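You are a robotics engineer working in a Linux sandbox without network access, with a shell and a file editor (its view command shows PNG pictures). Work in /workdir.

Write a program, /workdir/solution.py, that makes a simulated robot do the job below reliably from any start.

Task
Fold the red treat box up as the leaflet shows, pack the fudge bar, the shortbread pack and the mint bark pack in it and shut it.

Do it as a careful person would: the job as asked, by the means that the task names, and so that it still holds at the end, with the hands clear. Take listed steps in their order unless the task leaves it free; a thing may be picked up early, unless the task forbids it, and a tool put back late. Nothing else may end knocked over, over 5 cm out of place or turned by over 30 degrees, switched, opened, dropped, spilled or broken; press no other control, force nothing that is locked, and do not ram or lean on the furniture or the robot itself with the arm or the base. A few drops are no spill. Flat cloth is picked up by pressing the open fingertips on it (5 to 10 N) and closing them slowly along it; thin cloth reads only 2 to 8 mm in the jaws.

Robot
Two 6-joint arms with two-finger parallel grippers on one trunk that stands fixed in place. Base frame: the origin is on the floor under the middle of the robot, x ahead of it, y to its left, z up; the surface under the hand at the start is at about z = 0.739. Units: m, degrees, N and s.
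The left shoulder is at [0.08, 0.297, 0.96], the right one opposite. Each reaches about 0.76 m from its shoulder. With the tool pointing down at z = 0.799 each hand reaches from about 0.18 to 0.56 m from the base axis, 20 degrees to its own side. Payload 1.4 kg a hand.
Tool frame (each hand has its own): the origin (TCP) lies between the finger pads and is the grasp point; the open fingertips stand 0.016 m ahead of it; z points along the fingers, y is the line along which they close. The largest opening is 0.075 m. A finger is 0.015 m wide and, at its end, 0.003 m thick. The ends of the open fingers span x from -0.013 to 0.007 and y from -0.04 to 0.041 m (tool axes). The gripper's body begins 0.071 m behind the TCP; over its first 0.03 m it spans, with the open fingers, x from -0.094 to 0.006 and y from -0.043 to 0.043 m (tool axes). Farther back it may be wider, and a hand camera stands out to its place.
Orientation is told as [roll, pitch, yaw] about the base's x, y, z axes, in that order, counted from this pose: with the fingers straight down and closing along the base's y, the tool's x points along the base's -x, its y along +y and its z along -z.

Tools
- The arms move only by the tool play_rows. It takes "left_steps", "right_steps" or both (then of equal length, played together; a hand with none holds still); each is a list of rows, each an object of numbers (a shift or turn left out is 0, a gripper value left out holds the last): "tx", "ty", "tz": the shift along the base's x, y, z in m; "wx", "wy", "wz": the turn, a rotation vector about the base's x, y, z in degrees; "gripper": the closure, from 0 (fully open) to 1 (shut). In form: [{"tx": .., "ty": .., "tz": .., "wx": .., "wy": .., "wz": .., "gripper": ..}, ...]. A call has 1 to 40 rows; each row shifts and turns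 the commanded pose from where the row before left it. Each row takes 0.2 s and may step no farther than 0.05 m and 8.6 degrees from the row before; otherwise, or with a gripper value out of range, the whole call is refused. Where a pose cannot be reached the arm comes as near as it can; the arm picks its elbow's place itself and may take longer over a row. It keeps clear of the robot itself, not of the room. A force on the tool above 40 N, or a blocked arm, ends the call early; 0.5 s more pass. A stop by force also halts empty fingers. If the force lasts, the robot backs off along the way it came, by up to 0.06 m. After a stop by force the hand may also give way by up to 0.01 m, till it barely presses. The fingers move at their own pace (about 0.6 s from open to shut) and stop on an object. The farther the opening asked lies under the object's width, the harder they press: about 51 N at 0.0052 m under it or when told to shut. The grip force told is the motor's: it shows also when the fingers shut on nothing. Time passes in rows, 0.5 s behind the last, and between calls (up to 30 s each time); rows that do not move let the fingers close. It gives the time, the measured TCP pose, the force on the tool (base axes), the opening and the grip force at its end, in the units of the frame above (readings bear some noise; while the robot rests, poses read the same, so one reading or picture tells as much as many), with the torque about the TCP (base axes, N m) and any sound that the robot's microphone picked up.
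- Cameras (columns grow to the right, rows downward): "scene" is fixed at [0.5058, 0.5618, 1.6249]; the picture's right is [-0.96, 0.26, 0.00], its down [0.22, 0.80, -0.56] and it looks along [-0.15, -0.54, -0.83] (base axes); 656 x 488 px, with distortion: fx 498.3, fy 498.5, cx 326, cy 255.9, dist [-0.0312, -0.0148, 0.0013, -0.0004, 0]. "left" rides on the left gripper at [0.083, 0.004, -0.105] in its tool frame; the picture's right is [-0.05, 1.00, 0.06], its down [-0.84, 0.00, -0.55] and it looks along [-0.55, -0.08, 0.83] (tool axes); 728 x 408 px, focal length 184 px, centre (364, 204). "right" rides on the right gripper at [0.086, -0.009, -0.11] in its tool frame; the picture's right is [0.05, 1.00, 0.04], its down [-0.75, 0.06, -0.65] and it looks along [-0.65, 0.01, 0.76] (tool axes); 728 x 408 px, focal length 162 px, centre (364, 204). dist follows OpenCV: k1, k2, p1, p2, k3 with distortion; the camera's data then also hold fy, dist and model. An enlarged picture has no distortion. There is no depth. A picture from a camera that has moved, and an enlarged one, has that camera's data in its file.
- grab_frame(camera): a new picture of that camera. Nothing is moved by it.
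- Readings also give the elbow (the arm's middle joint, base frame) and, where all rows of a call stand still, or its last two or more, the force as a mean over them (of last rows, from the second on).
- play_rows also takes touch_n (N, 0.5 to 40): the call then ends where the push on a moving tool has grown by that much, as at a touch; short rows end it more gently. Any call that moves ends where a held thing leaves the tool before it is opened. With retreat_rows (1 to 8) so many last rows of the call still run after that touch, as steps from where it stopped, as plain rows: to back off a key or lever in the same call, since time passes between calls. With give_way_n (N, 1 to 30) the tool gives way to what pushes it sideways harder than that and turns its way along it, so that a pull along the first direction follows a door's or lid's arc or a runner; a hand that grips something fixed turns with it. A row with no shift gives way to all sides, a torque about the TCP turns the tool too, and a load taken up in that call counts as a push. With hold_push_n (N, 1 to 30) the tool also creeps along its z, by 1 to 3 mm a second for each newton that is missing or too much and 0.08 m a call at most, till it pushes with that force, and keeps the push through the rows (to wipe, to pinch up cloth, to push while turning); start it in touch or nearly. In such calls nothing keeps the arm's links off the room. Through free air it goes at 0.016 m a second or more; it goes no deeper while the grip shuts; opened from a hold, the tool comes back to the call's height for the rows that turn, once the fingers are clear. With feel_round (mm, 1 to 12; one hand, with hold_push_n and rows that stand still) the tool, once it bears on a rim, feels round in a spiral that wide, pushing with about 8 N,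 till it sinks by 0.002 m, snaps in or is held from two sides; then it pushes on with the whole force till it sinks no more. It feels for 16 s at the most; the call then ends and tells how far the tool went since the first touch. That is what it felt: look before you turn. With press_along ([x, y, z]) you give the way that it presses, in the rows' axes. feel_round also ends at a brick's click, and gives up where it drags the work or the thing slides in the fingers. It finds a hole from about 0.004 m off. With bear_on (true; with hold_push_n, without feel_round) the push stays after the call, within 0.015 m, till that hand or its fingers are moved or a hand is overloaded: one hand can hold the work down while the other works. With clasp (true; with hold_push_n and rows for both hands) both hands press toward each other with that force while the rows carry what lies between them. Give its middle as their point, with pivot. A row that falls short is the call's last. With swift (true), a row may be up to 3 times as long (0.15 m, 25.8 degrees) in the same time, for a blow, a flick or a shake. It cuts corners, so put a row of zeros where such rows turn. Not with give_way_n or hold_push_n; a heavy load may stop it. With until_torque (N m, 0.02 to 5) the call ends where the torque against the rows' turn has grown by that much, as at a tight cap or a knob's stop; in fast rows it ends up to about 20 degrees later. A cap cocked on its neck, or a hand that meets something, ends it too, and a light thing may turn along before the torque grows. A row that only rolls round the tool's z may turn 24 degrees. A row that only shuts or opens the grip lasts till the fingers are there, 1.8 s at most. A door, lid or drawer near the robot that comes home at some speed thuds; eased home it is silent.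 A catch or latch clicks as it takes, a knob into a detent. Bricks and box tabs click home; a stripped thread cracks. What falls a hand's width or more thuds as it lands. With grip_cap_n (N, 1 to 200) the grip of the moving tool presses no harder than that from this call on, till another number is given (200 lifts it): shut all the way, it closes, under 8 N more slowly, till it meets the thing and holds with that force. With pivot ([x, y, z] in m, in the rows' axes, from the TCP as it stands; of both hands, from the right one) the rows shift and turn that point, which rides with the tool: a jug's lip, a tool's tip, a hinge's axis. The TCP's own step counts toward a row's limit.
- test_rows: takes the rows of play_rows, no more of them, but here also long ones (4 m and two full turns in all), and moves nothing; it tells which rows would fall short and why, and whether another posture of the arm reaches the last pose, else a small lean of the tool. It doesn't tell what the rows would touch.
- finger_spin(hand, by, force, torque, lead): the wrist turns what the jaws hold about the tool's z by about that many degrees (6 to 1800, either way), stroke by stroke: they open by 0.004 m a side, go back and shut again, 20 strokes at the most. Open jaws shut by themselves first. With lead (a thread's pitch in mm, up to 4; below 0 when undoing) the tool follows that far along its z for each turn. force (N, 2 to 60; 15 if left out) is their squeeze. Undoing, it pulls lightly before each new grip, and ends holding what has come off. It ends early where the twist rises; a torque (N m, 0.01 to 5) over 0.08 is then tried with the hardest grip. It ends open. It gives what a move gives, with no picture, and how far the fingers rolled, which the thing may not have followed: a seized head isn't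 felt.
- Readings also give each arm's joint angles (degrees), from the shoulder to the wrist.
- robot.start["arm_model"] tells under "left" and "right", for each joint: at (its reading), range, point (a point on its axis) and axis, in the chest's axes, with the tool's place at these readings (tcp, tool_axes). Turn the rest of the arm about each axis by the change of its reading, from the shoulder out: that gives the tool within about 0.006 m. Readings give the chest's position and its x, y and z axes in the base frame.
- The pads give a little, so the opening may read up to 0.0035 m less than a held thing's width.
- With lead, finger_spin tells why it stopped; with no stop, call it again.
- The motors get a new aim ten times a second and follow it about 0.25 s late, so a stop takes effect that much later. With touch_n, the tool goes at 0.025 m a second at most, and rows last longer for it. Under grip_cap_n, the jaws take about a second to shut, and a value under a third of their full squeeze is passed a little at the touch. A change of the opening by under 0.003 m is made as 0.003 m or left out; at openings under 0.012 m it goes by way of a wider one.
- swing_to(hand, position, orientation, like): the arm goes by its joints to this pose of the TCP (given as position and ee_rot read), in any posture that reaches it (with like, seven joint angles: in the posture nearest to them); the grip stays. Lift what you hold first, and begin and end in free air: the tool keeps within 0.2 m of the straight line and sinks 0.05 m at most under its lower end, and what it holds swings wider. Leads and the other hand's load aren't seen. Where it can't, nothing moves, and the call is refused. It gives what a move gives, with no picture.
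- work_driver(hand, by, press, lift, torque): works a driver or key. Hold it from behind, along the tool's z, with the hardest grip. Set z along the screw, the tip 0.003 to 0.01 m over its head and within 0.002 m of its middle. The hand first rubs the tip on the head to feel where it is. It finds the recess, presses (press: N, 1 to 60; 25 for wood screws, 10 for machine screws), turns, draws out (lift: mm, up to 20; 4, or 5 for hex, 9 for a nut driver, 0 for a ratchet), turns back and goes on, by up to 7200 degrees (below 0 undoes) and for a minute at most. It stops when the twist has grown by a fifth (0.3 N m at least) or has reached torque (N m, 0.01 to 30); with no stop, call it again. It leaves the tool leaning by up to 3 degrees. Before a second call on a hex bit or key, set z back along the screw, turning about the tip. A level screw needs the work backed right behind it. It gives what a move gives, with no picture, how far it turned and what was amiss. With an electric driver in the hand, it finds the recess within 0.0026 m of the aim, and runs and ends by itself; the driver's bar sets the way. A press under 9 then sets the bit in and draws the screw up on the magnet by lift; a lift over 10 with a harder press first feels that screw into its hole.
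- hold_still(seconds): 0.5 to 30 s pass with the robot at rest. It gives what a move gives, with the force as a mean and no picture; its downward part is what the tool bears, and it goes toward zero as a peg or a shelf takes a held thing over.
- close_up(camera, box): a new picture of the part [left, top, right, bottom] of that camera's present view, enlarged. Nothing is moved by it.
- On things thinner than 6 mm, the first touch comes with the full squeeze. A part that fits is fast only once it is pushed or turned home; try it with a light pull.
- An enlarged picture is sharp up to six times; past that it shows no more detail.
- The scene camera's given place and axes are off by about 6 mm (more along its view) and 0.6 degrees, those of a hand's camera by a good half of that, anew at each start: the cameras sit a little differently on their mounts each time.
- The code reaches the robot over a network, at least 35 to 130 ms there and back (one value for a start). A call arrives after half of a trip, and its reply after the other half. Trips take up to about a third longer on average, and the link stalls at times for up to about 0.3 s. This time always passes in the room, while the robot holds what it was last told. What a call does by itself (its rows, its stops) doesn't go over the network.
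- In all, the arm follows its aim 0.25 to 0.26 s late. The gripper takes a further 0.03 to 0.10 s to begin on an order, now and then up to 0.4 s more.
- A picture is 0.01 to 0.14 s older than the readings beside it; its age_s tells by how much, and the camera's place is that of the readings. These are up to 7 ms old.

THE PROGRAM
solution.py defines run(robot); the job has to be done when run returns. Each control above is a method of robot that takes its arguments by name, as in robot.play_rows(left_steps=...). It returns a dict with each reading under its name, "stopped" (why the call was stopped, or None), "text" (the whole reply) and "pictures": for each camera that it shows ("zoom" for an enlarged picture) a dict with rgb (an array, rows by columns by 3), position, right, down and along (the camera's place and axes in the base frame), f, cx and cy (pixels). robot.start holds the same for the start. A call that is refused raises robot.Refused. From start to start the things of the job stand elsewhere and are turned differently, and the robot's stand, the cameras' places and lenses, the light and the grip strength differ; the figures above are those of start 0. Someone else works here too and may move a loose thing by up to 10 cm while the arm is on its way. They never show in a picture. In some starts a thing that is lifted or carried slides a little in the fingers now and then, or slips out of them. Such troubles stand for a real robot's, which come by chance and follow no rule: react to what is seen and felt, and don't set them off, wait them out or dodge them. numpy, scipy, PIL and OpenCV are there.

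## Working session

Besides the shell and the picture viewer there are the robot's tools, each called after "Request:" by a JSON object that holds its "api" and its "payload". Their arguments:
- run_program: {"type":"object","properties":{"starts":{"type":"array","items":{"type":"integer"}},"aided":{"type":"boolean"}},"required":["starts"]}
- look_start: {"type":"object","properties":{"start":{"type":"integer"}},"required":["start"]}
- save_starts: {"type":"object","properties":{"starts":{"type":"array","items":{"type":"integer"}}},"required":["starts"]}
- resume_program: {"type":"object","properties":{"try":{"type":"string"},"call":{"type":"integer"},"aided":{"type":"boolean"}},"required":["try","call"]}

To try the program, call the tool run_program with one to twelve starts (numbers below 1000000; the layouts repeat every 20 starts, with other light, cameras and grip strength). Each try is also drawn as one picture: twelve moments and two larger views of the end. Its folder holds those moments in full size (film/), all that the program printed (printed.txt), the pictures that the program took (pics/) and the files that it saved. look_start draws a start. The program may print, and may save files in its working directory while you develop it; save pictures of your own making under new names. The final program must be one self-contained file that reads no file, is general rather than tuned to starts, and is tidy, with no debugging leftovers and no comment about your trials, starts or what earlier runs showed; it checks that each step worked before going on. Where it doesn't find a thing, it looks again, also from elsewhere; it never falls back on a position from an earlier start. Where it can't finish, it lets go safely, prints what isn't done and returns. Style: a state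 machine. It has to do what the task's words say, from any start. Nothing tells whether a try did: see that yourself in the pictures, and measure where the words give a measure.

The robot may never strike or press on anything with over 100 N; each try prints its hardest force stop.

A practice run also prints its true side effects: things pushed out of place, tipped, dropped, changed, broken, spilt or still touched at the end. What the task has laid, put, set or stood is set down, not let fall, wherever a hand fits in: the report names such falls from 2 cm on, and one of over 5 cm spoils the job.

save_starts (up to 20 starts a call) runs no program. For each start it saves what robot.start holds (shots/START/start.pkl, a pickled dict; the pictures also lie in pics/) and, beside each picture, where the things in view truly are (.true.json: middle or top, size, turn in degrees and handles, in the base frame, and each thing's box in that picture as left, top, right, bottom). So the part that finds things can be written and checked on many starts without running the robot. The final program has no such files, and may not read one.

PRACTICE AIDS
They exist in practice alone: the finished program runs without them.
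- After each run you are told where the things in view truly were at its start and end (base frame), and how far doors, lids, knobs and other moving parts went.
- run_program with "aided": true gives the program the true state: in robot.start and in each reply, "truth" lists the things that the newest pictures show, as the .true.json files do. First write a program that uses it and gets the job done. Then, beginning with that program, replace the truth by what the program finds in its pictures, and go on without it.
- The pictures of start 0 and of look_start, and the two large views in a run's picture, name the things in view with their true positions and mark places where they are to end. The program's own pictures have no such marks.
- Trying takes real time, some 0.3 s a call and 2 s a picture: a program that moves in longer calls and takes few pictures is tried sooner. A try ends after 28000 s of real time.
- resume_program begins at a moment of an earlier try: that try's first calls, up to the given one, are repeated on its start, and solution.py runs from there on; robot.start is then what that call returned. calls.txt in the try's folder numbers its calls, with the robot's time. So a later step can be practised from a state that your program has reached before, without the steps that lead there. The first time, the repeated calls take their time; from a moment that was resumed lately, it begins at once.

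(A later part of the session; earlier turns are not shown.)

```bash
    def key(self, at, height, opening=WIDTH, cant=0, turned=np.eye(3), speed=0.06):
        return Key((*at[:2], height + opening / 2 * abs(sin(cant))), opening, turned=turned, speed=speed,
                   squeeze=opening * (opening == self.WIDTH), contact=(0, 0, -7))

    def plan(self, scene):
        T, rest = inverse(scene.box) @ scene.packs[self.name], scene.without(self.name)
        at, leans, roles = T[:3, 3] / MM, np.array([0, 10, -10, 20, -20, 30, -30, -40, -48, -56, -63]), []
        for skew, cant in self.GRASPS:
            held = T[:3, :3] @ turn(UP, skew)
            jaws = held @ turn([1, 0, 0], cant)
            pick = Role([self.key(at, 75, 72), self.key(at, 10, 72 if skew else 64, cant), self.key(at, 10, cant=cant), self.key(at, 85)],
                        across(jaws[:, 1], leans, -jaws[:, 2]), np.tile(np.abs(leans) / 20, 2) + (abs(skew) + abs(cant)) / 10)
            hands = [hand for hand in HANDS if self.bench.planner.parts(rest, hand, pick)]
            for goal, cost in self.goals(scene, hands) if hands and len(roles) < 100 else ():
                for half_turn in (0, 180):
                    to, turned = goal[:3, 3] / MM, goal[:3, :3] @ turn(UP, half_turn) @ held.T
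                    put = [self.key(to, height, opening, cant, turned, speed) for height, opening, speed in (
                        (85, self.WIDTH, 0.06), (23, self.WIDTH, 0.06), (10 + to[2], self.WIDTH, 0.02), (10 + to[2], 47, 0.02), (92, 47, 0.06))]
                    roles.append(pick._replace(keys=pick.keys + put, cost=pick.cost + cost, stroke=held))
        return self.bench.planner.solo(rest, sorted(roles, key=lambda role: role.cost.min()))

    def act(self, work):
        bench, arm, keys = self.bench, self.bench.arms[work.hand], work.role.keys
        bench.reach(work)
        planned = bench.packs.pop(self.name)
        if not bench.spot_pack(self.name, work.hand, planned[:3, 3]):
            raise Trouble(f'the {self.name} is not where it was')
        moved = inverse(planned) @ bench.packs[self.name]
        if np.linalg.norm(moved[:2, 3]) > 0.004 or abs(moved[1, 0]) > 0.06:
            raise Outdated
        self.tried += 1
        del bench.packs[self.name]
        bench.do(work, keys[1], settle=2)
        bench.do(work, keys[2], grip_cap_n=5, rest=8)
        self.check_grip(arm)
        bench.carried[work.hand] = keys[2].stop(bench.tracker.box, work.attitude).pose
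        bench.do(work, keys[3], carrying=True, rest=1)
        self.check_grip(arm)
        corners = np.array(list(itertools.product((-0.042, 0, 0.042), (-0.01, 0.01), [0]))) @ work.role.stroke.T @ work.attitude
        above = arm.joints_for(keys[4].stop(bench.tracker.box, work.attitude).pose)[0]
        route = bench.planner.route(bench.scene, work.hand, above, arm.opening, corners - [0, 0, 0.007])
        bench.rig.swing(work.hand, route, 0.0, carrying=True)
        self.arrive(work)
        self.check_grip(arm)
        bench.do(work, keys[4], keys[5], settle=2, carrying=True)
        bench.do(work, keys[6], rest=1)
        del bench.carried[work.hand]
        arm.jaws = arm.opening + 0.007
        bench.do(work, keys[7]._replace(opening=arm.jaws / MM), grip_cap_n=200, rest=2)
        bench.do(work, keys[8]._replace(opening=arm.jaws / MM))
        bench.spot_pack(self.name, work.hand, arm.tip_pose()[:3, 3], 0.08)

    def check_grip(self, arm):
        if not 0.03 < arm.opening < 0.056:
            raise Trouble(f'the {self.name} is not in the jaws')

    def arrive(self, work):
        """Makes sure of the place before the pack is lowered."""

    def doubts(self):
        return None


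class Pack(Carry):
    SLOTS = 54, 3, -47

    def __init__(self, bench, name):
        super().__init__(bench, f'pack the {name}', name)

    def done(self):
        if self.name not in self.bench.packs:
            return False
        return np.abs((inverse(self.bench.tracker.box) @ self.bench.packs[self.name])[:2, 3]).max() < 0.066

    def goals(self, scene, hands):
        others = [(inverse(scene.box) @ T)[:2, 3] / MM for T in scene.without(self.name).packs.values()]
        slot = max(self.SLOTS, key=lambda v: min([math.dist((0, v), other) for other in others] + [40]))
        return [(pose(None, np.array([0, slot, 2]) * MM), 0.0)]

    def arrive(self, work):
        self.bench.look([work.hand])

    def remedy(self, agenda):
        return [SetAside(self.bench, self.name, footprint(self.bench.scene))]


class SetAside(Carry):
    """Moves a pack to a free and handy place on the table, clear of the given points."""
    GRASPS = (0, 0), (22, 0), (-22, 0), (0, 12), (0, -12), (24, 12), (24, -12), (-24, 12), (-24, -12)

    def __init__(self, bench, name, needed):
        super().__init__(bench, f'move the {name} aside', name)
        self.needed = KDTree(needed[:, :2])
        self.origin = bench.packs[name][:3, 3]

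    def done(self):
        T = self.bench.packs.get(self.name)
        return self.tried > 0 and T is not None and np.linalg.norm(T[:3, 3] - self.origin) > 0.01 and pack_gap(T, self.needed) > 0.015

    def goals(self, scene, hands):
        room, goals = scene.room, []
        spots = Room.cells(room.level)[ndimage.distance_transform_edt(room.bare) * Room.CELL > 0.08]
        for hand in hands:
            ways = spots - self.bench.arms[hand].chain.root
            radius, azimuth = np.hypot(ways[:, 0], ways[:, 1]), np.arctan2(ways[:, 1], ways[:, 0])
            places = pose(spin(2, azimuth), spots)
            gaps = [pack_gap(places, self.needed)] + [pack_gap(places, KDTree(apply(T, PACK_SPINE)[:, :2])) - PACK_HALF[1]
                                                      for T in scene.without(self.name).packs.values()]
            costs = (shortfall(np.min(gaps, axis=0) - 0.025, 0.025) + 30 * np.maximum(np.abs(radius - 0.4) - 0.07, 0)
                     + 4 * np.linalg.norm(spots - self.origin, axis=1))
            for _ in range(8):
                if np.isfinite(costs).any():
                    best = costs.argmin()
                    goals.append((inverse(scene.box) @ places[best] @ pose(None, UP * 2 * MM), costs[best]))
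                    costs[np.linalg.norm(spots - spots[best], axis=1) < 0.04] = np.inf
        return goals

    def remedy(self, agenda):
        return []


class Drag(Step):
    """Takes the box by a raised side wall to where both hands can work on it."""

    def __init__(self, bench, goal):
        super().__init__(bench, 'draw the box into reach')
        self.goal = goal

    def done(self):
        miss = gap(self.bench.tracker.box, self.goal)
        return self.tried > 1 or self.tried > 0 and np.linalg.norm(miss[:2]) < 0.015 and abs(miss[5]) < 0.07

    def plan(self, scene):
        whole = inverse(scene.box) @ self.goal

        def key(name, v, share, reach, opening, lift=0):
            T = blend(np.eye(4), whole, share)
            at = apply(T @ poses[name], np.array([side_of(name) * (86.5 + reach), v, 0]) * MM) / MM
            return Key(at + UP * lift, opening, turned=T[:3, :3])
        roles, poses = [], panel_poses(scene.angles)
        for v, name in itertools.product((60, 10, -45), raised_sides(scene)):
            wall = poses[name][:3, :3]
            keys = [key(name, v, 0, 75, 30), key(name, v, 0, 28, 30), key(name, v, 0, 28, 0),
                    *(key(name, v, share, 28, 0, 3) for share in np.linspace(0, 1, 4)),
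                    key(name, v, 1, 28, 0), key(name, v, 1, 28, 30), key(name, v, 1, 75, 30)]
            roles.append(Role(keys, across(wall[:, 2], (0, 15, -15, 30, -30, -45), -side_of(name) * wall[:, 0]),
                              np.tile([0, 0.5, 0.5, 1.5, 1.5, 3], 2) + (60 - v) / 70, tuple(PANELS)))
        return self.bench.planner.solo(scene, roles)

    def act(self, work):
        bench, keys = self.bench, work.role.keys
        bench.approach(work)
        self.tried += 1
        bench.do(work, keys[1], settle=1)
        bench.do(work, keys[2], grip_cap_n=200, rest=2)
        if bench.arms[work.hand].opening < 0.0008:
            raise Trouble('the side wall is not in the jaws')
        bench.do(work, *keys[3:-2])
        bench.do(work, *keys[-2:])
        bench.tracker.box = self.goal

    def doubts(self):
        return []

    def remedy(self, agenda):
        return []
E
cat > src/j_job.py <<'E'


def raised_sides(scene):
    return [name for name in ('side+', 'side-') if scene.angles[name] > 55]


def footprint(scene):
    """Points of the card that are low enough to meet a pack."""
    frames = panel_frames(scene.box, scene.angles)
    middles = [apply(T, np.r_[np.mean(panel[3], axis=0), 0] * MM) for T, panel in zip(frames, PANELS.values())]
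    points = np.r_[rim_points(frames)[::3], middles]
    return points[points[:, 2] < scene.box[2, 3] + 0.03]


def pack_gap(places, tree):
    """How far a pack, or each of a stack of them, lies from the points in a tree."""
    return tree.query(apply(places, PACK_SPINE)[..., :2])[0].min(axis=-1) - PACK_HALF[1]


def rehearse(steps, scene):
    """How many of the steps can be done in a row, how well, and the points where card and hands come low."""
    count, merit, low = 0, 0.0, []
    with suppress(Trouble):
        for step in steps:
            for part in step.plan(scene):
                merit += part.merit
                low += [apply(key.stop(scene.box, part.attitude).pose, hand_spheres(key.opening * MM)[0]) for key in part.role.keys]
            count, scene = count + 1, scene.after(step.outcome)
    low = np.reshape(low, (-1, 3))
    return count, merit, low[low[:, 2] < scene.box[2, 3] + 0.04]


def working_places(scene):
    """Places for the box between the two arms, the likeliest first, each with the ground that is swept to get there."""
    facing = 0 if abs(heading(scene.box)) < 90 else 180
    offsets = sorted(itertools.product((0, -0.015, 0.015, -0.03, 0.03, 0.05), np.arange(-4, 5) * 0.03, (0, -7, 7, -14, 14)),
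                     key=lambda offset: np.linalg.norm(np.divide(offset, [0.025, 0.06, 10])))
    for out, along, angle in offsets:
        goal = pose(turn(UP, facing + angle), [0.4 + out, along - 0.03 * cos(facing), scene.box[2, 3]])
        if scene._replace(box=goal).supports(list(itertools.product((-65, 65), (-110, 290), [0]))):
            swept = np.concatenate([footprint(scene._replace(box=blend(scene.box, goal, s))) for s in np.linspace(0, 1, 12)])
            if scene.room.clearance((swept, 0)) > min(0.015, scene.room.clearance((footprint(scene), 0)) - 0.005):
                yield goal, swept


def rearrangement(bench, steps):
    """Steps that take the box to where most of the given ones can be done, and packs out of their way."""
    scene, options = bench.scene._replace(packs={}), []
    others = itertools.islice(working_places(scene), 40) if raised_sides(scene) else ()
    for goal, swept in itertools.chain([(scene.box, footprint(scene))], others):
        drags = [] if goal is scene.box else [Drag(bench, goal)]
        dragged, effort, _ = rehearse(drags, scene)
        if dragged == len(drags):
            count, merit, low = rehearse(steps, scene._replace(box=goal))
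            needed = np.r_[swept, low]
            asides = [SetAside(bench, name, needed) for name, T in bench.packs.items()
                      if pack_gap(T, KDTree(needed[:, :2])) < 0.015 and not Pack(bench, name).done()]
            options.append((count, merit + effort - 3 * len(drags) - 2 * len(asides), asides + drags))
            if sum(option[0] == len(steps) for option in options) >= 4:
                break
    rearrangement.debug = [(o[0], round(o[1]), len(o[2])) for o in options]  # DEV
    return max(options, key=lambda option: option[:2])[2]


def leaflet(bench):
    """The steps in the leaflet's order; of the two sides, the one that is easier to reach comes first."""
    signs = (('+', 1), ('-', -1))
    sides = [Fold(bench, 'fold a side wall up', 'side' + mark, (86.5 * sign, 0, 90 - 90 * sign), 49, (0, 28, -28, 55, -55), 94, 88, 35)
             for mark, sign in signs]
    sides.sort(key=lambda step: rehearse([step], bench.scene._replace(packs={}))[:2], reverse=True)
    return [*sides,
            *(Ear(bench, 'fold a front ear in', 'front ear' + mark) for mark, _ in signs),
            Fold(bench, 'ease the inner wall off the table', 'inner', (0, -144, -90), 50, (0, 20, -20), 90, 8, 26),
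            Front(bench),
            *(Ear(bench, 'fold a back ear in', 'back ear' + mark) for mark, _ in signs),
            *(Fold(bench, 'fold a lid wing up', 'wing' + mark, (82.2 * sign, 240, 90 - 90 * sign), 40.6, (0, 22, -22), 100, 90)
              for mark, sign in signs),
            Fold(bench, 'fold the lid flap up', 'flap', (0, 313.8, 90), 40.2, (0, 22, -22), 56, 46),
            Lift(bench), Stand(bench), *(Pack(bench, name) for name in PACK_HUES), Shut(bench)]


class Job:
    """The state machine. Each state is a method that returns the next state, or None at the end."""

    def __init__(self, robot):
        self.bench = Bench(robot)
        self.agenda = None
        self.parts = []

    def survey(self):
        self.bench.survey()
        self.agenda = leaflet(self.bench)
        return self.choose

    def choose(self):
        while self.agenda and self.agenda[0].done():
            self.agenda.pop(0)
        if not self.agenda or self.agenda[0].tried >= self.agenda[0].tries or self.agenda[0].troubles >= 8:
            return self.leave
        return self.plan

    def plan(self):
        step = self.agenda[0]
        step.prepare()
        try:
            self.parts = step.plan(self.bench.scene)
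        except Trouble as trouble:
            if step.remedies >= 3:
                print(f'Cannot {step.title}: {trouble}.')
                return self.leave
            return self.rearrange
        return self.rearrange if sum(part.merit for part in self.parts) < -12 and not step.remedies else self.act

    def rearrange(self):
        step = self.agenda[0]
        step.remedies += 1
        self.agenda[:0] = step.remedy(self.agenda)
        return self.choose

    def act(self):
        for hand in HANDS:
            if [part.hand for part in self.parts] != [hand]:
                self.bench.park(hand)
        try:
            self.agenda[0].act(*self.parts)
        except Outdated:
            self.agenda[0].troubles += 1
            return self.choose
        return self.check

    def check(self):
        doubts = self.agenda[0].doubts()
        for helper in self.parts[1:]:
            self.bench.park(helper.hand)
        if doubts is not None:
            self.bench.inspect(self.parts[0].hand, doubts)
        return self.choose

    def recover(self):
        if self.agenda is None:
            return self.leave
        self.agenda[0].troubles += 1
        for part in self.parts:
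            self.bench.withdraw(part.hand)
        return self.check if self.parts and self.agenda[0].troubles < 8 else self.choose

    def leave(self):
        for hand in HANDS:
            with suppress(Trouble):
                self.bench.withdraw(hand)
                self.bench.park(hand)
        if self.agenda != []:
            print('Not done:', '; '.join(step.title for step in self.agenda) if self.agenda else 'the whole job')

    def run(self, state):
        while state:
            try:
                state = state()
            except (Trouble, self.bench.robot.Refused) as trouble:
                print(f'Setback: {trouble}.')
                state = None if state == self.leave else self.recover


def run(robot):
    job = Job(robot)
    job.run(job.survey)
E
python3 - <<'E'
import re
def sub(f,a,b):
    s=open(f).read(); assert a in s,(f,a); open(f,'w').write(s.replace(a,b,1))
sub('src/a_kin.py','from scipy.spatial.transform','from scipy.spatial import KDTree\nfrom scipy.spatial.transform')
sub('src/e_plan.py','0.0105])\n','0.0105])\nPACK_SPINE = np.linspace([-0.04, 0, 0], [0.04, 0, 0], 5)\n')
sub('src/d_rig.py','class Stop(','class Outdated(Exception):\n    """A thing no longer lies where it did when the step was planned; nothing has been touched yet."""\n\n\nclass Stop(')
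sub('src/h_bench.py','        self.parked = set()\n','        self.parked = set()\n        self.carried = {}\n')
open('src/h_bench.py','a').write('''
    def withdraw(self, hand):
        """Frees a hand from whatever it was at; a pack that it still holds goes back to where it lay."""
        arm, origin = self.arms[hand], self.carried.pop(hand, None)
        if origin is not None and arm.opening > 0.015:
            over = [pose(None, UP * (self.level + 0.1 - T[2, 3])) @ T for T in (arm.tip_pose(), origin)]
            with suppress(Trouble):
                self.rig.move({hand: [Stop(over[0], 0.0)]})
                self.travel(hand, arm.joints_for(over[1])[0], 0.0)
                self.rig.move({hand: [Stop(pose(None, UP * 0.004) @ origin, 0.0, speed=0.04)]})
        if hand not in self.parked:
            self.let_go(hand)
''')
E
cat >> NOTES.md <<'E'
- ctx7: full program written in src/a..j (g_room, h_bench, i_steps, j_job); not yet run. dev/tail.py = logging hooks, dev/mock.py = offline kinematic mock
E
wc -l src/*.py | tail -1
```

```text
  2287 total
```

```bash
cd /workdir && ls -la . src dev && wc -l src/*.py && cat src/a_kin.py src/b_box.py
```

```text
.:
total 108
drwxr-xr-x  8 agent agent  4096 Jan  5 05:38 .
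drwxr-xr-x 22 root  root   4096 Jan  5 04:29 ..
drwxr-xr-x  3 agent agent  4096 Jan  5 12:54 dev
-rw-r--r--  1 agent agent  3054 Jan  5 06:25 out.txt
drwxr-xr-x  2 agent agent  4096 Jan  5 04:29 pics
drwxr-xr-x 83 agent agent  4096 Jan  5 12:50 runs
drwxr-xr-x 42 agent agent  4096 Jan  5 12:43 shots
-rw-r--r--  1 agent agent 58873 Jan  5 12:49 solution.py
drwxr-xr-x  2 agent agent  4096 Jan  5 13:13 src
drwxr-xr-x  3 agent agent  4096 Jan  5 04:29 start0

dev:
total 187816
drwxr-xr-x 3 agent agent     4096 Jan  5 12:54 .
drwxr-xr-x 8 agent agent     4096 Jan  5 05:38 ..
-rw-r--r-- 1 agent agent     1192 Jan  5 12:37 L.py
-rw-r--r-- 1 agent agent   246042 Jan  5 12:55 a.png
-rw-r--r-- 1 agent agent  1783061 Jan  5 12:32 b.png
-rw-r--r-- 1 agent agent    45467 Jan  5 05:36 body.pkl
-rw-r--r-- 1 agent agent 46326552 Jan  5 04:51 cal1.pkl
-rw-r--r-- 1 agent agent     2847 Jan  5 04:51 cal1.py
-rw-r--r-- 1 agent agent 46370636 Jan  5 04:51 cal11.pkl
-rw-r--r-- 1 agent agent 46414754 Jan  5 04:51 cal12.pkl
-rw-r--r-- 1 agent agent 45435128 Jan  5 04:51 cal18.pkl
-rw-r--r-- 1 agent agent     2307 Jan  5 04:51 cal2.py
-rw-r--r-- 1 agent agent     1370 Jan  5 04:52 cal3.py
-rw-r--r-- 1 agent agent     1594 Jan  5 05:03 cal4.py
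-rw-r--r-- 1 agent agent     1330 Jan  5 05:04 calvals.py
-rw-r--r-- 1 agent agent     3064 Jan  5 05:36 colfit.py
-rw-r--r-- 1 agent agent     2250 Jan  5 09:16 dry.py
-rw-r--r-- 1 agent agent      749 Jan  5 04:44 e1.py
-rw-r--r-- 1 agent agent      252 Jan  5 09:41 e10.py
-rw-r--r-- 1 agent agent     1778 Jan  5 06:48 e11.py
-rw-r--r-- 1 agent agent      143 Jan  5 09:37 e12.py
-rw-r--r-- 1 agent agent      414 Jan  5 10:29 e13.py
-rw-r--r-- 1 agent agent     1419 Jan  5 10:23 e14.py
-rw-r--r-- 1 agent agent       70 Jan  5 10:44 e15.py
-rw-r--r-- 1 agent agent      164 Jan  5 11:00 e16.py
-rw-r--r-- 1 agent agent      173 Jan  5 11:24 e17.py
-rw-r--r-- 1 agent agent      514 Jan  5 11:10 e18.py
-rw-r--r-- 1 agent agent       42 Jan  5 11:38 e19.py
-rw-r--r-- 1 agent agent     1311 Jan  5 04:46 e2.py
-rw-r--r-- 1 agent agent     1167 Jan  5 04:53 e3.py
-rw-r--r-- 1 agent agent     1226 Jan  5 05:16 e4.py
-rw-r--r-- 1 agent agent      901 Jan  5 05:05 e5.py
-rw-r--r-- 1 agent agent     1104 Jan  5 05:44 e6.py
-rw-r--r-- 1 agent agent     1302 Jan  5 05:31 e7.py
-rw-r--r-- 1 agent agent     1360 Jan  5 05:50 e8.py
-rw-r--r-- 1 agent agent     1043 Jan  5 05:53 e9.py
-rw-r--r-- 1 agent agent     1061 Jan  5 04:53 fr.py
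-rw-r--r-- 1 agent agent     1171 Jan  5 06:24 fr2.py
-rw-r--r-- 1 agent agent     1485 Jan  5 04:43 geo.py
-rwxr-xr-x 1 agent agent      146 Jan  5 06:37 go.sh
-rw-r--r-- 1 agent agent  2690681 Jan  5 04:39 m0.png
-rw-r--r-- 1 agent agent  2664752 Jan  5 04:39 m1.png
-rw-r--r-- 1 agent agent      920 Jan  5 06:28 mk.py
-rw-r--r-- 1 agent agent      748 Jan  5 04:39 mont.py
-rw-r--r-- 1 agent agent     3494 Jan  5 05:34 old_arm.py
-rw-r--r-- 1 agent agent     2944 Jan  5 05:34 old_kin.py
-rw-r--r-- 1 agent agent     1269 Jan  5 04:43 outline.py
-rw-r--r-- 1 agent agent     5183 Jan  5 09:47 p1.py
-rw-r--r-- 1 agent agent     4598 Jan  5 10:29 p2.py
-rw-r--r-- 1 agent agent     5457 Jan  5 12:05 p3.py
-rw-r--r-- 1 agent agent      824 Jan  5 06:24 plot.py
-rw-r--r-- 1 agent agent     1633 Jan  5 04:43 poses.pkl
-rw-r--r-- 1 agent agent      822 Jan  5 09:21 probe.py
-rw-r--r-- 1 agent agent     1283 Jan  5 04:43 rect.py
-rw-r--r-- 1 agent agent     1304 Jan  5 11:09 scan.py
-rwxr-xr-x 1 agent agent      185 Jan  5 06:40 show.sh
-rw-r--r-- 1 agent agent    66739 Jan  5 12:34 sol_072.py
drwxr-xr-x 2 agent agent     4096 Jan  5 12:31 src_v1
-rw-r--r-- 1 agent agent      745 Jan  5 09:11 t.py
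-rw-r--r-- 1 agent agent      812 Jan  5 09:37 t2.py
-rw-r--r-- 1 agent agent     1011 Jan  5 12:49 tail0.py
-rw-r--r-- 1 agent agent      585 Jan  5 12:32 v1.py
-rw-r--r-- 1 agent agent     1723 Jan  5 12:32 v2.py
-rw-r--r-- 1 agent agent     1243 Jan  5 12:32 v3.py
-rw-r--r-- 1 agent agent     1363 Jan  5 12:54 v4.py
-rw-r--r-- 1 agent agent     2713 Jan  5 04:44 x0.py
-rw-r--r-- 1 agent agent     6125 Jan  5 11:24 x1.py

src:
total 132
drwxr-xr-x 2 agent agent  4096 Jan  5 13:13 .
drwxr-xr-x 8 agent agent  4096 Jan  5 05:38 ..
-rw-r--r-- 1 agent agent  5495 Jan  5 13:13 a_kin.py
-rw-r--r-- 1 agent agent  6650 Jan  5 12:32 b_box.py
-rw-r--r-- 1 agent agent  6124 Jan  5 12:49 c_arm.py
-rw-r--r-- 1 agent agent  6860 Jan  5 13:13 d_rig.py
-rw-r--r-- 1 agent agent 13933 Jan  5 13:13 e_plan.py
-rw-r--r-- 1 agent agent 15972 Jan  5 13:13 f_eye.py
-rw-r--r-- 1 agent agent  7809 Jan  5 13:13 g_room.py
-rw-r--r-- 1 agent agent 10595 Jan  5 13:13 h_bench.py
-rw-r--r-- 1 agent agent 32239 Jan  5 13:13 i_steps.py
-rw-r--r-- 1 agent agent  7275 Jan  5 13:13 j_job.py
   150 src/a_kin.py
   147 src/b_box.py
   127 src/c_arm.py
   127 src/d_rig.py
   279 src/e_plan.py
   298 src/f_eye.py
   138 src/g_room.py
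   203 src/h_bench.py
   652 src/i_steps.py
   166 src/j_job.py
  2287 total
import itertools
import math
import re
from contextlib import suppress
from typing import NamedTuple

import cv2
import numpy as np
from scipy import ndimage
from scipy.spatial import KDTree
from scipy.spatial.transform import Rotation

MM = 0.001
UP = np.array([0.0, 0.0, 1.0])
TOOL_DOWN = np.diag([-1.0, 1.0, -1.0])


def unit(v):
    v = np.asarray(v, float)
    return v / np.linalg.norm(v, axis=-1, keepdims=True)


def cos(degrees):
    return math.cos(math.radians(degrees))


def sin(degrees):
    return math.sin(math.radians(degrees))


def asin(ratio):
    return math.degrees(math.asin(max(-1, min(ratio, 1))))


def heading(T):
    return math.degrees(math.atan2(T[1, 0], T[0, 0]))


def rotvec_matrix(w):
    return cv2.Rodrigues(np.asarray(w, float))[0]


def matrix_rotvec(R):
    return Rotation.from_matrix(R).as_rotvec()


def turn(axis, degrees):
    return rotvec_matrix(unit(axis) * math.radians(degrees))


def pose(R=None, p=None):
    R = np.eye(3) if R is None else R
    p = np.zeros(3) if p is None else np.asarray(p, float)
    T = np.zeros(np.broadcast_shapes(R.shape[:-2], p.shape[:-1]) + (4, 4))
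    T[..., :3, :3], T[..., :3, 3], T[..., 3, 3] = R, p, 1
    return T


def inverse(T):
    R = np.swapaxes(T[..., :3, :3], -1, -2)
    return pose(R, -(R @ T[..., :3, 3:])[..., 0])


def apply(T, points):
    """A point, or rows of points, moved by a pose or by each of a stack of poses."""
    points = np.asarray(points, float)
    if points.ndim == 1:
        return T[..., :3, :3] @ points + T[..., :3, 3]
    return points @ np.swapaxes(T[..., :3, :3], -1, -2) + T[..., None, :3, 3]


def about(point, axis, degrees):
    R = turn(axis, degrees)
    return pose(R, np.asarray(point, float) - R @ point)


def blend(A, B, s):
    w = matrix_rotvec(B[:3, :3] @ A[:3, :3].T)
    return pose(rotvec_matrix(w * s) @ A[:3, :3], A[:3, 3] + s * (B[:3, 3] - A[:3, 3]))


def gap(A, B):
    """Shift and rotation vector (radians) that lead from pose A to pose B."""
    return np.r_[B[:3, 3] - A[:3, 3], matrix_rotvec(B[:3, :3] @ A[:3, :3].T)]


def spin(axis, angle):
    """Rotation matrices about the x (0), y (1) or z (2) axis for an array of angles."""
    angle = np.asarray(angle, float)
    R = np.zeros(angle.shape + (3, 3))
    i, j = (axis + 1) % 3, (axis + 2) % 3
    R[..., axis, axis] = 1
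    R[..., i, i] = R[..., j, j] = np.cos(angle)
    R[..., j, i] = np.sin(angle)
    R[..., i, j] = -R[..., j, i]
    return R


class Chain:
    """Closed-form kinematics of one arm. Joint angles are in radians; all methods take stacks, too."""
    JOINTS = [0, 1, 3, 4, 5, 6]
    SHOULDER = np.array([0.02, 0, 0])
    UPPER = np.array([0, 0, 0.264])
    FORE = np.array([0.245, 0, 0.06])
    NECK = np.array([0, 0, -0.074])
    WRIST = np.array([-0.044, 0, -0.1663])

    def __init__(self, model, chest):
        self.low, self.high = np.radians(model['range'])[self.JOINTS].T
        self.root = np.array(chest) + np.array(model['point'][0]) * [1, 1, 0]
        self.side = np.sign(self.root[1])

    def links(self, q):
        """Poses of the upper arm, the forearm, the neck (at the wrist) and the tool."""
        q = np.moveaxis(np.asarray(q, float), -1, 0)
        yaw = spin(2, -self.side * q[0])
        upper = pose(yaw @ spin(1, q[1]), self.root + yaw @ self.SHOULDER)
        fore = upper @ pose(spin(1, q[2] - math.pi / 2), self.UPPER)
        neck = fore @ pose(spin(1, q[3] - math.pi / 2), self.FORE) @ pose(None, self.NECK)
        hand = spin(0, self.side * (q[4] - math.pi / 2)) @ spin(2, self.side * q[5]) @ TOOL_DOWN
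        return upper, fore, neck, neck @ pose(hand, -hand @ self.WRIST)

    def forward(self, q):
        return self.links(q)[3]

    def axes(self, q):
        """The tool's pose, a point on each joint's axis and the axes."""
        upper, fore, neck, tool = self.links(q)
        across, wrist = upper[..., :3, 1], neck[..., :3, 3]
        points = self.root, upper[..., :3, 3], fore[..., :3, 3], apply(fore, self.FORE), wrist, wrist
        axes = -self.side * UP, across, across, across, self.side * neck[..., :3, 0], -self.side * tool[..., :3, 2]
        return tool, np.stack(np.broadcast_arrays(*points), -2), np.stack(np.broadcast_arrays(*axes), -2)

    def solve(self, tool):
        """Joint angles for a tool pose and the least room that they have to a joint's end."""
        R = tool[..., :3, :3]
        wrist = tool[..., :3, 3] + R @ self.WRIST - self.root
        azimuth = np.arctan2(wrist[..., 1], wrist[..., 0])
        local = spin(2, -azimuth) @ R @ TOOL_DOWN
        pitch = np.arctan2(local[..., 0, 2], local[..., 2, 2])
        hand = spin(1, -pitch) @ local
        out = np.hypot(wrist[..., 0], wrist[..., 1]) - self.SHOULDER[0] - self.NECK[2] * np.sin(pitch)
        up = wrist[..., 2] - self.NECK[2] * np.cos(pitch)
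        a, b, c = self.UPPER[2], np.linalg.norm(self.FORE), np.hypot(out, up)
        shoulder = np.arctan2(out, up) - np.arccos(np.clip((a * a + c * c - b * b) / (2 * a * c), -1, 1))
        elbow = np.arccos(np.clip((c * c - a * a - b * b) / (2 * a * b), -1, 1)) + math.asin(self.FORE[2] / b)
        q = np.stack([-self.side * azimuth, shoulder, elbow, pitch + math.pi - shoulder - elbow,
                      math.pi / 2 + self.side * np.arctan2(-hand[..., 1, 2], hand[..., 2, 2]),
                      self.side * np.arctan2(-hand[..., 0, 1], hand[..., 0, 0])], axis=-1)
        return q, np.minimum(np.minimum(q - self.low, self.high - q).min(axis=-1), 20 * (a + b - c))


# The blank in its own frame, in mm: u across, v from the front wall to the lid, w up.
HALF_CARD = 1.5


def mirrored(outline):
    return [(-u, v) for u, v in reversed(outline)]


def symmetric(half):
    return half + mirrored(half)


def build_panels():
    """name: (parent, a point on the crease, the crease's axis, anticlockwise outline)"""
    east, west = (1, 0, 0), (-1, 0, 0)
    panels = {
        'base': (None, None, None, symmetric([(86.5, -91.6), (86.5, 91.6)])),
        'front': ('base', (0, -91.6), west, symmetric([(88, -140.5), (88, -96), (86.5, -91.6)])),
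        'top': ('front', (0, -140.5), west, symmetric([(84.5, -147.5), (84.5, -140.5)])),
        'inner': ('top', (0, -147.5), west, symmetric(
            [(29.5, -194.2), (33, -197.2), (63.5, -197.2), (67, -194.2), (81, -194.2), (84.5, -147.5)])),
        'back': ('base', (0, 91.6), east, symmetric([(86.5, 91.6), (86.5, 140.7)])),
        'lid': ('back', (0, 140.7), east, symmetric([(82.2, 140.7), (82.2, 313.8)])),
        'flap': ('lid', (0, 313.8), east, symmetric([(77, 313.8), (65.5, 354)])),
    }
    right = {
        'side': ('base', (86.5, 0), (0, -1, 0),
                 [(86.5, -88.3), (135.6, -88.3), (135.6, 88.3), (86.5, 88.3)]),
        'front ear': ('side', (0, -88.3), west,
                      [(90, -147.2), (123.8, -147.2), (133.7, -127.7), (133.7, -88.3), (90, -88.3)]),
        'back ear': ('side', (0, 88.3), east,
                     [(90, 88.3), (133.7, 88.3), (133.7, 124.8), (123.8, 144.3), (90, 144.3)]),
        'wing': ('lid', (82.2, 0), (0, -1, 0),
                 [(82.2, 147), (90, 149), (98, 153.7), (106.5, 163), (115, 176), (122.8, 191.5),
                  (122.8, 290.5), (82.2, 306.5)]),
    }
    for name, (parent, (u, v), axis, outline) in right.items():
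        panels[name + '+'] = (parent + '+' * (parent == 'side'), (u, v), axis, outline)
        panels[name + '-'] = (parent + '-' * (parent == 'side'), (-u, v), (axis[0], -axis[1], 0),
                              mirrored(outline))
    return panels


PANELS = build_panels()
CREASES = list(PANELS)[1:]


def lineage(name):
    """A panel and the panels that it hangs on."""
    return [name] + lineage(PANELS[name][0]) if name else []


def panel_poses(angles):
    """Pose of each panel in the box frame (m) for the given crease angles (degrees)."""
    poses = {}
    for name, (parent, point, axis, _) in PANELS.items():
        poses[name] = np.eye(4) if parent is None else \
            poses[parent] @ about(np.r_[point, 0] * MM, axis, angles.get(name, 0.0))
    return poses


def build_surfaces(spacing=5.0):
    """Each panel's bounding planes and which of them show bare card; points and tangents along its outline."""
    slabs, rim = {}, []
    for index, (name, panel) in enumerate(PANELS.items()):
        outline = np.array(panel[3])
        corners = np.sort(cv2.convexHull(outline.astype(np.float32), returnPoints=False).ravel())
        planes, bare = [(0, 0, 1, HALF_CARD * MM), (0, 0, -1, HALF_CARD * MM)], [False, False]
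        for i, j in zip(corners, np.roll(corners, -1)):
            a, b = outline[i], outline[j]
            tangent = unit(b - a)
            normal = np.array([tangent[1], -tangent[0]])
            planes.append((*normal, 0, normal @ a * MM))
            outward = normal * np.sign(a)
            bare.append(outward[0] > 0.5 if name[-1] in '+-' else name in ('flap', 'inner') and outward[1] > 0.9)
            count = int(np.linalg.norm(b - a) / spacing) if (j - i) % len(outline) == 1 else 0
            rim += [(index, *(a + (b - a) * (n + 0.5) / count) * MM, 0, *tangent, 0) for n in range(count)]
        slabs[name] = np.array(planes), np.array(bare)
    rim = np.array(rim)
    return slabs, rim[:, 0].astype(int), rim[:, 1:4], rim[:, 4:]


SLABS, RIM_PANEL, RIM_POINT, RIM_TANGENT = build_surfaces()
RIM_MOVED_BY = np.array([[crease in lineage(name) for crease in CREASES] for name in PANELS])[RIM_PANEL]


def moved_by(creases):
    """Which of the outline's points move with any of the creases."""
    return RIM_MOVED_BY[:, [CREASES.index(name) for name in creases]].any(axis=1)


def panel_frames(box, angles):
    return box @ np.array(list(panel_poses(angles).values()))


def rim_points(frames):
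    return (frames[RIM_PANEL, :3, :3] @ RIM_POINT[..., None])[..., 0] + frames[RIM_PANEL, :3, 3]


def cast(frames, origin, rays):
    """For rays from one point: 1 where they meet red card first, 0 where a bare edge or nothing."""
    flat = rays.reshape(-1, 3).T.astype(np.float32)
    nearness, red = np.zeros((2, flat.shape[1]), np.float32)
    for T, (planes, bare) in zip(frames, SLABS.values()):
        normals = planes[:, :3] @ T[:3, :3].T
        depth = planes[:, 3] - normals @ (origin - T[:3, 3])
        crossings = (normals / depth[:, None]).astype(np.float32) @ flat
        entry = crossings[depth < 0].min(axis=0)
        hit = entry > np.maximum(crossings[depth > 0].max(axis=0), nearness)
        nearness[hit] = entry[hit]
        red[hit] = (crossings[(depth < 0) & bare].min(axis=0, initial=np.inf) > entry)[hit]
    return red.reshape(rays.shape[:-1])


class View:
    """A picture with its camera; the pose has x right, y down and z along the view."""

    def __init__(self, picture):
        axes = np.array([picture['right'], picture['down'], picture['along']]).T
        self.told = pose(Rotation.from_matrix(axes).as_matrix(), picture['position'])
        self.pose = self.told.copy()
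        self.focal = np.array([picture['f'], picture.get('fy', picture['f'])])
        self.centre = np.array([picture['cx'], picture['cy']]) - 0.5
        self.rgb = picture['rgb']
        self.size = np.array(self.rgb.shape[1::-1])
        if 'dist' in picture:
            matrix = np.r_[np.c_[np.diag(self.focal), self.centre], [[0, 0, 1]]]
            self.rgb = cv2.undistort(self.rgb, matrix, np.array(picture['dist'], float))

    def project(self, points):
        local = (np.asarray(points, float) - self.pose[:3, 3]) @ self.pose[:3, :3]
        return local[..., :2] / np.maximum(local[..., 2:], 1e-5) * self.focal + self.centre

    def rays(self, pixels):
        flat = (pixels - self.centre) / self.focal
        return unit(flat @ self.pose[:3, :2].T + self.pose[:3, 2])

    def inside(self, pixels, margin=2):
        return ((pixels >= margin) & (pixels <= self.size - 1 - margin)).all(axis=-1)


def sample(image, pixels):
    grid = np.clip(pixels, -1e4, 1e4).astype(np.float32).reshape(len(pixels), -1, 2)
    values = cv2.remap(image, grid, None, cv2.INTER_LINEAR, borderMode=cv2.BORDER_REPLICATE)
    return values.reshape(pixels.shape[:-1] + image.shape[2:])
```

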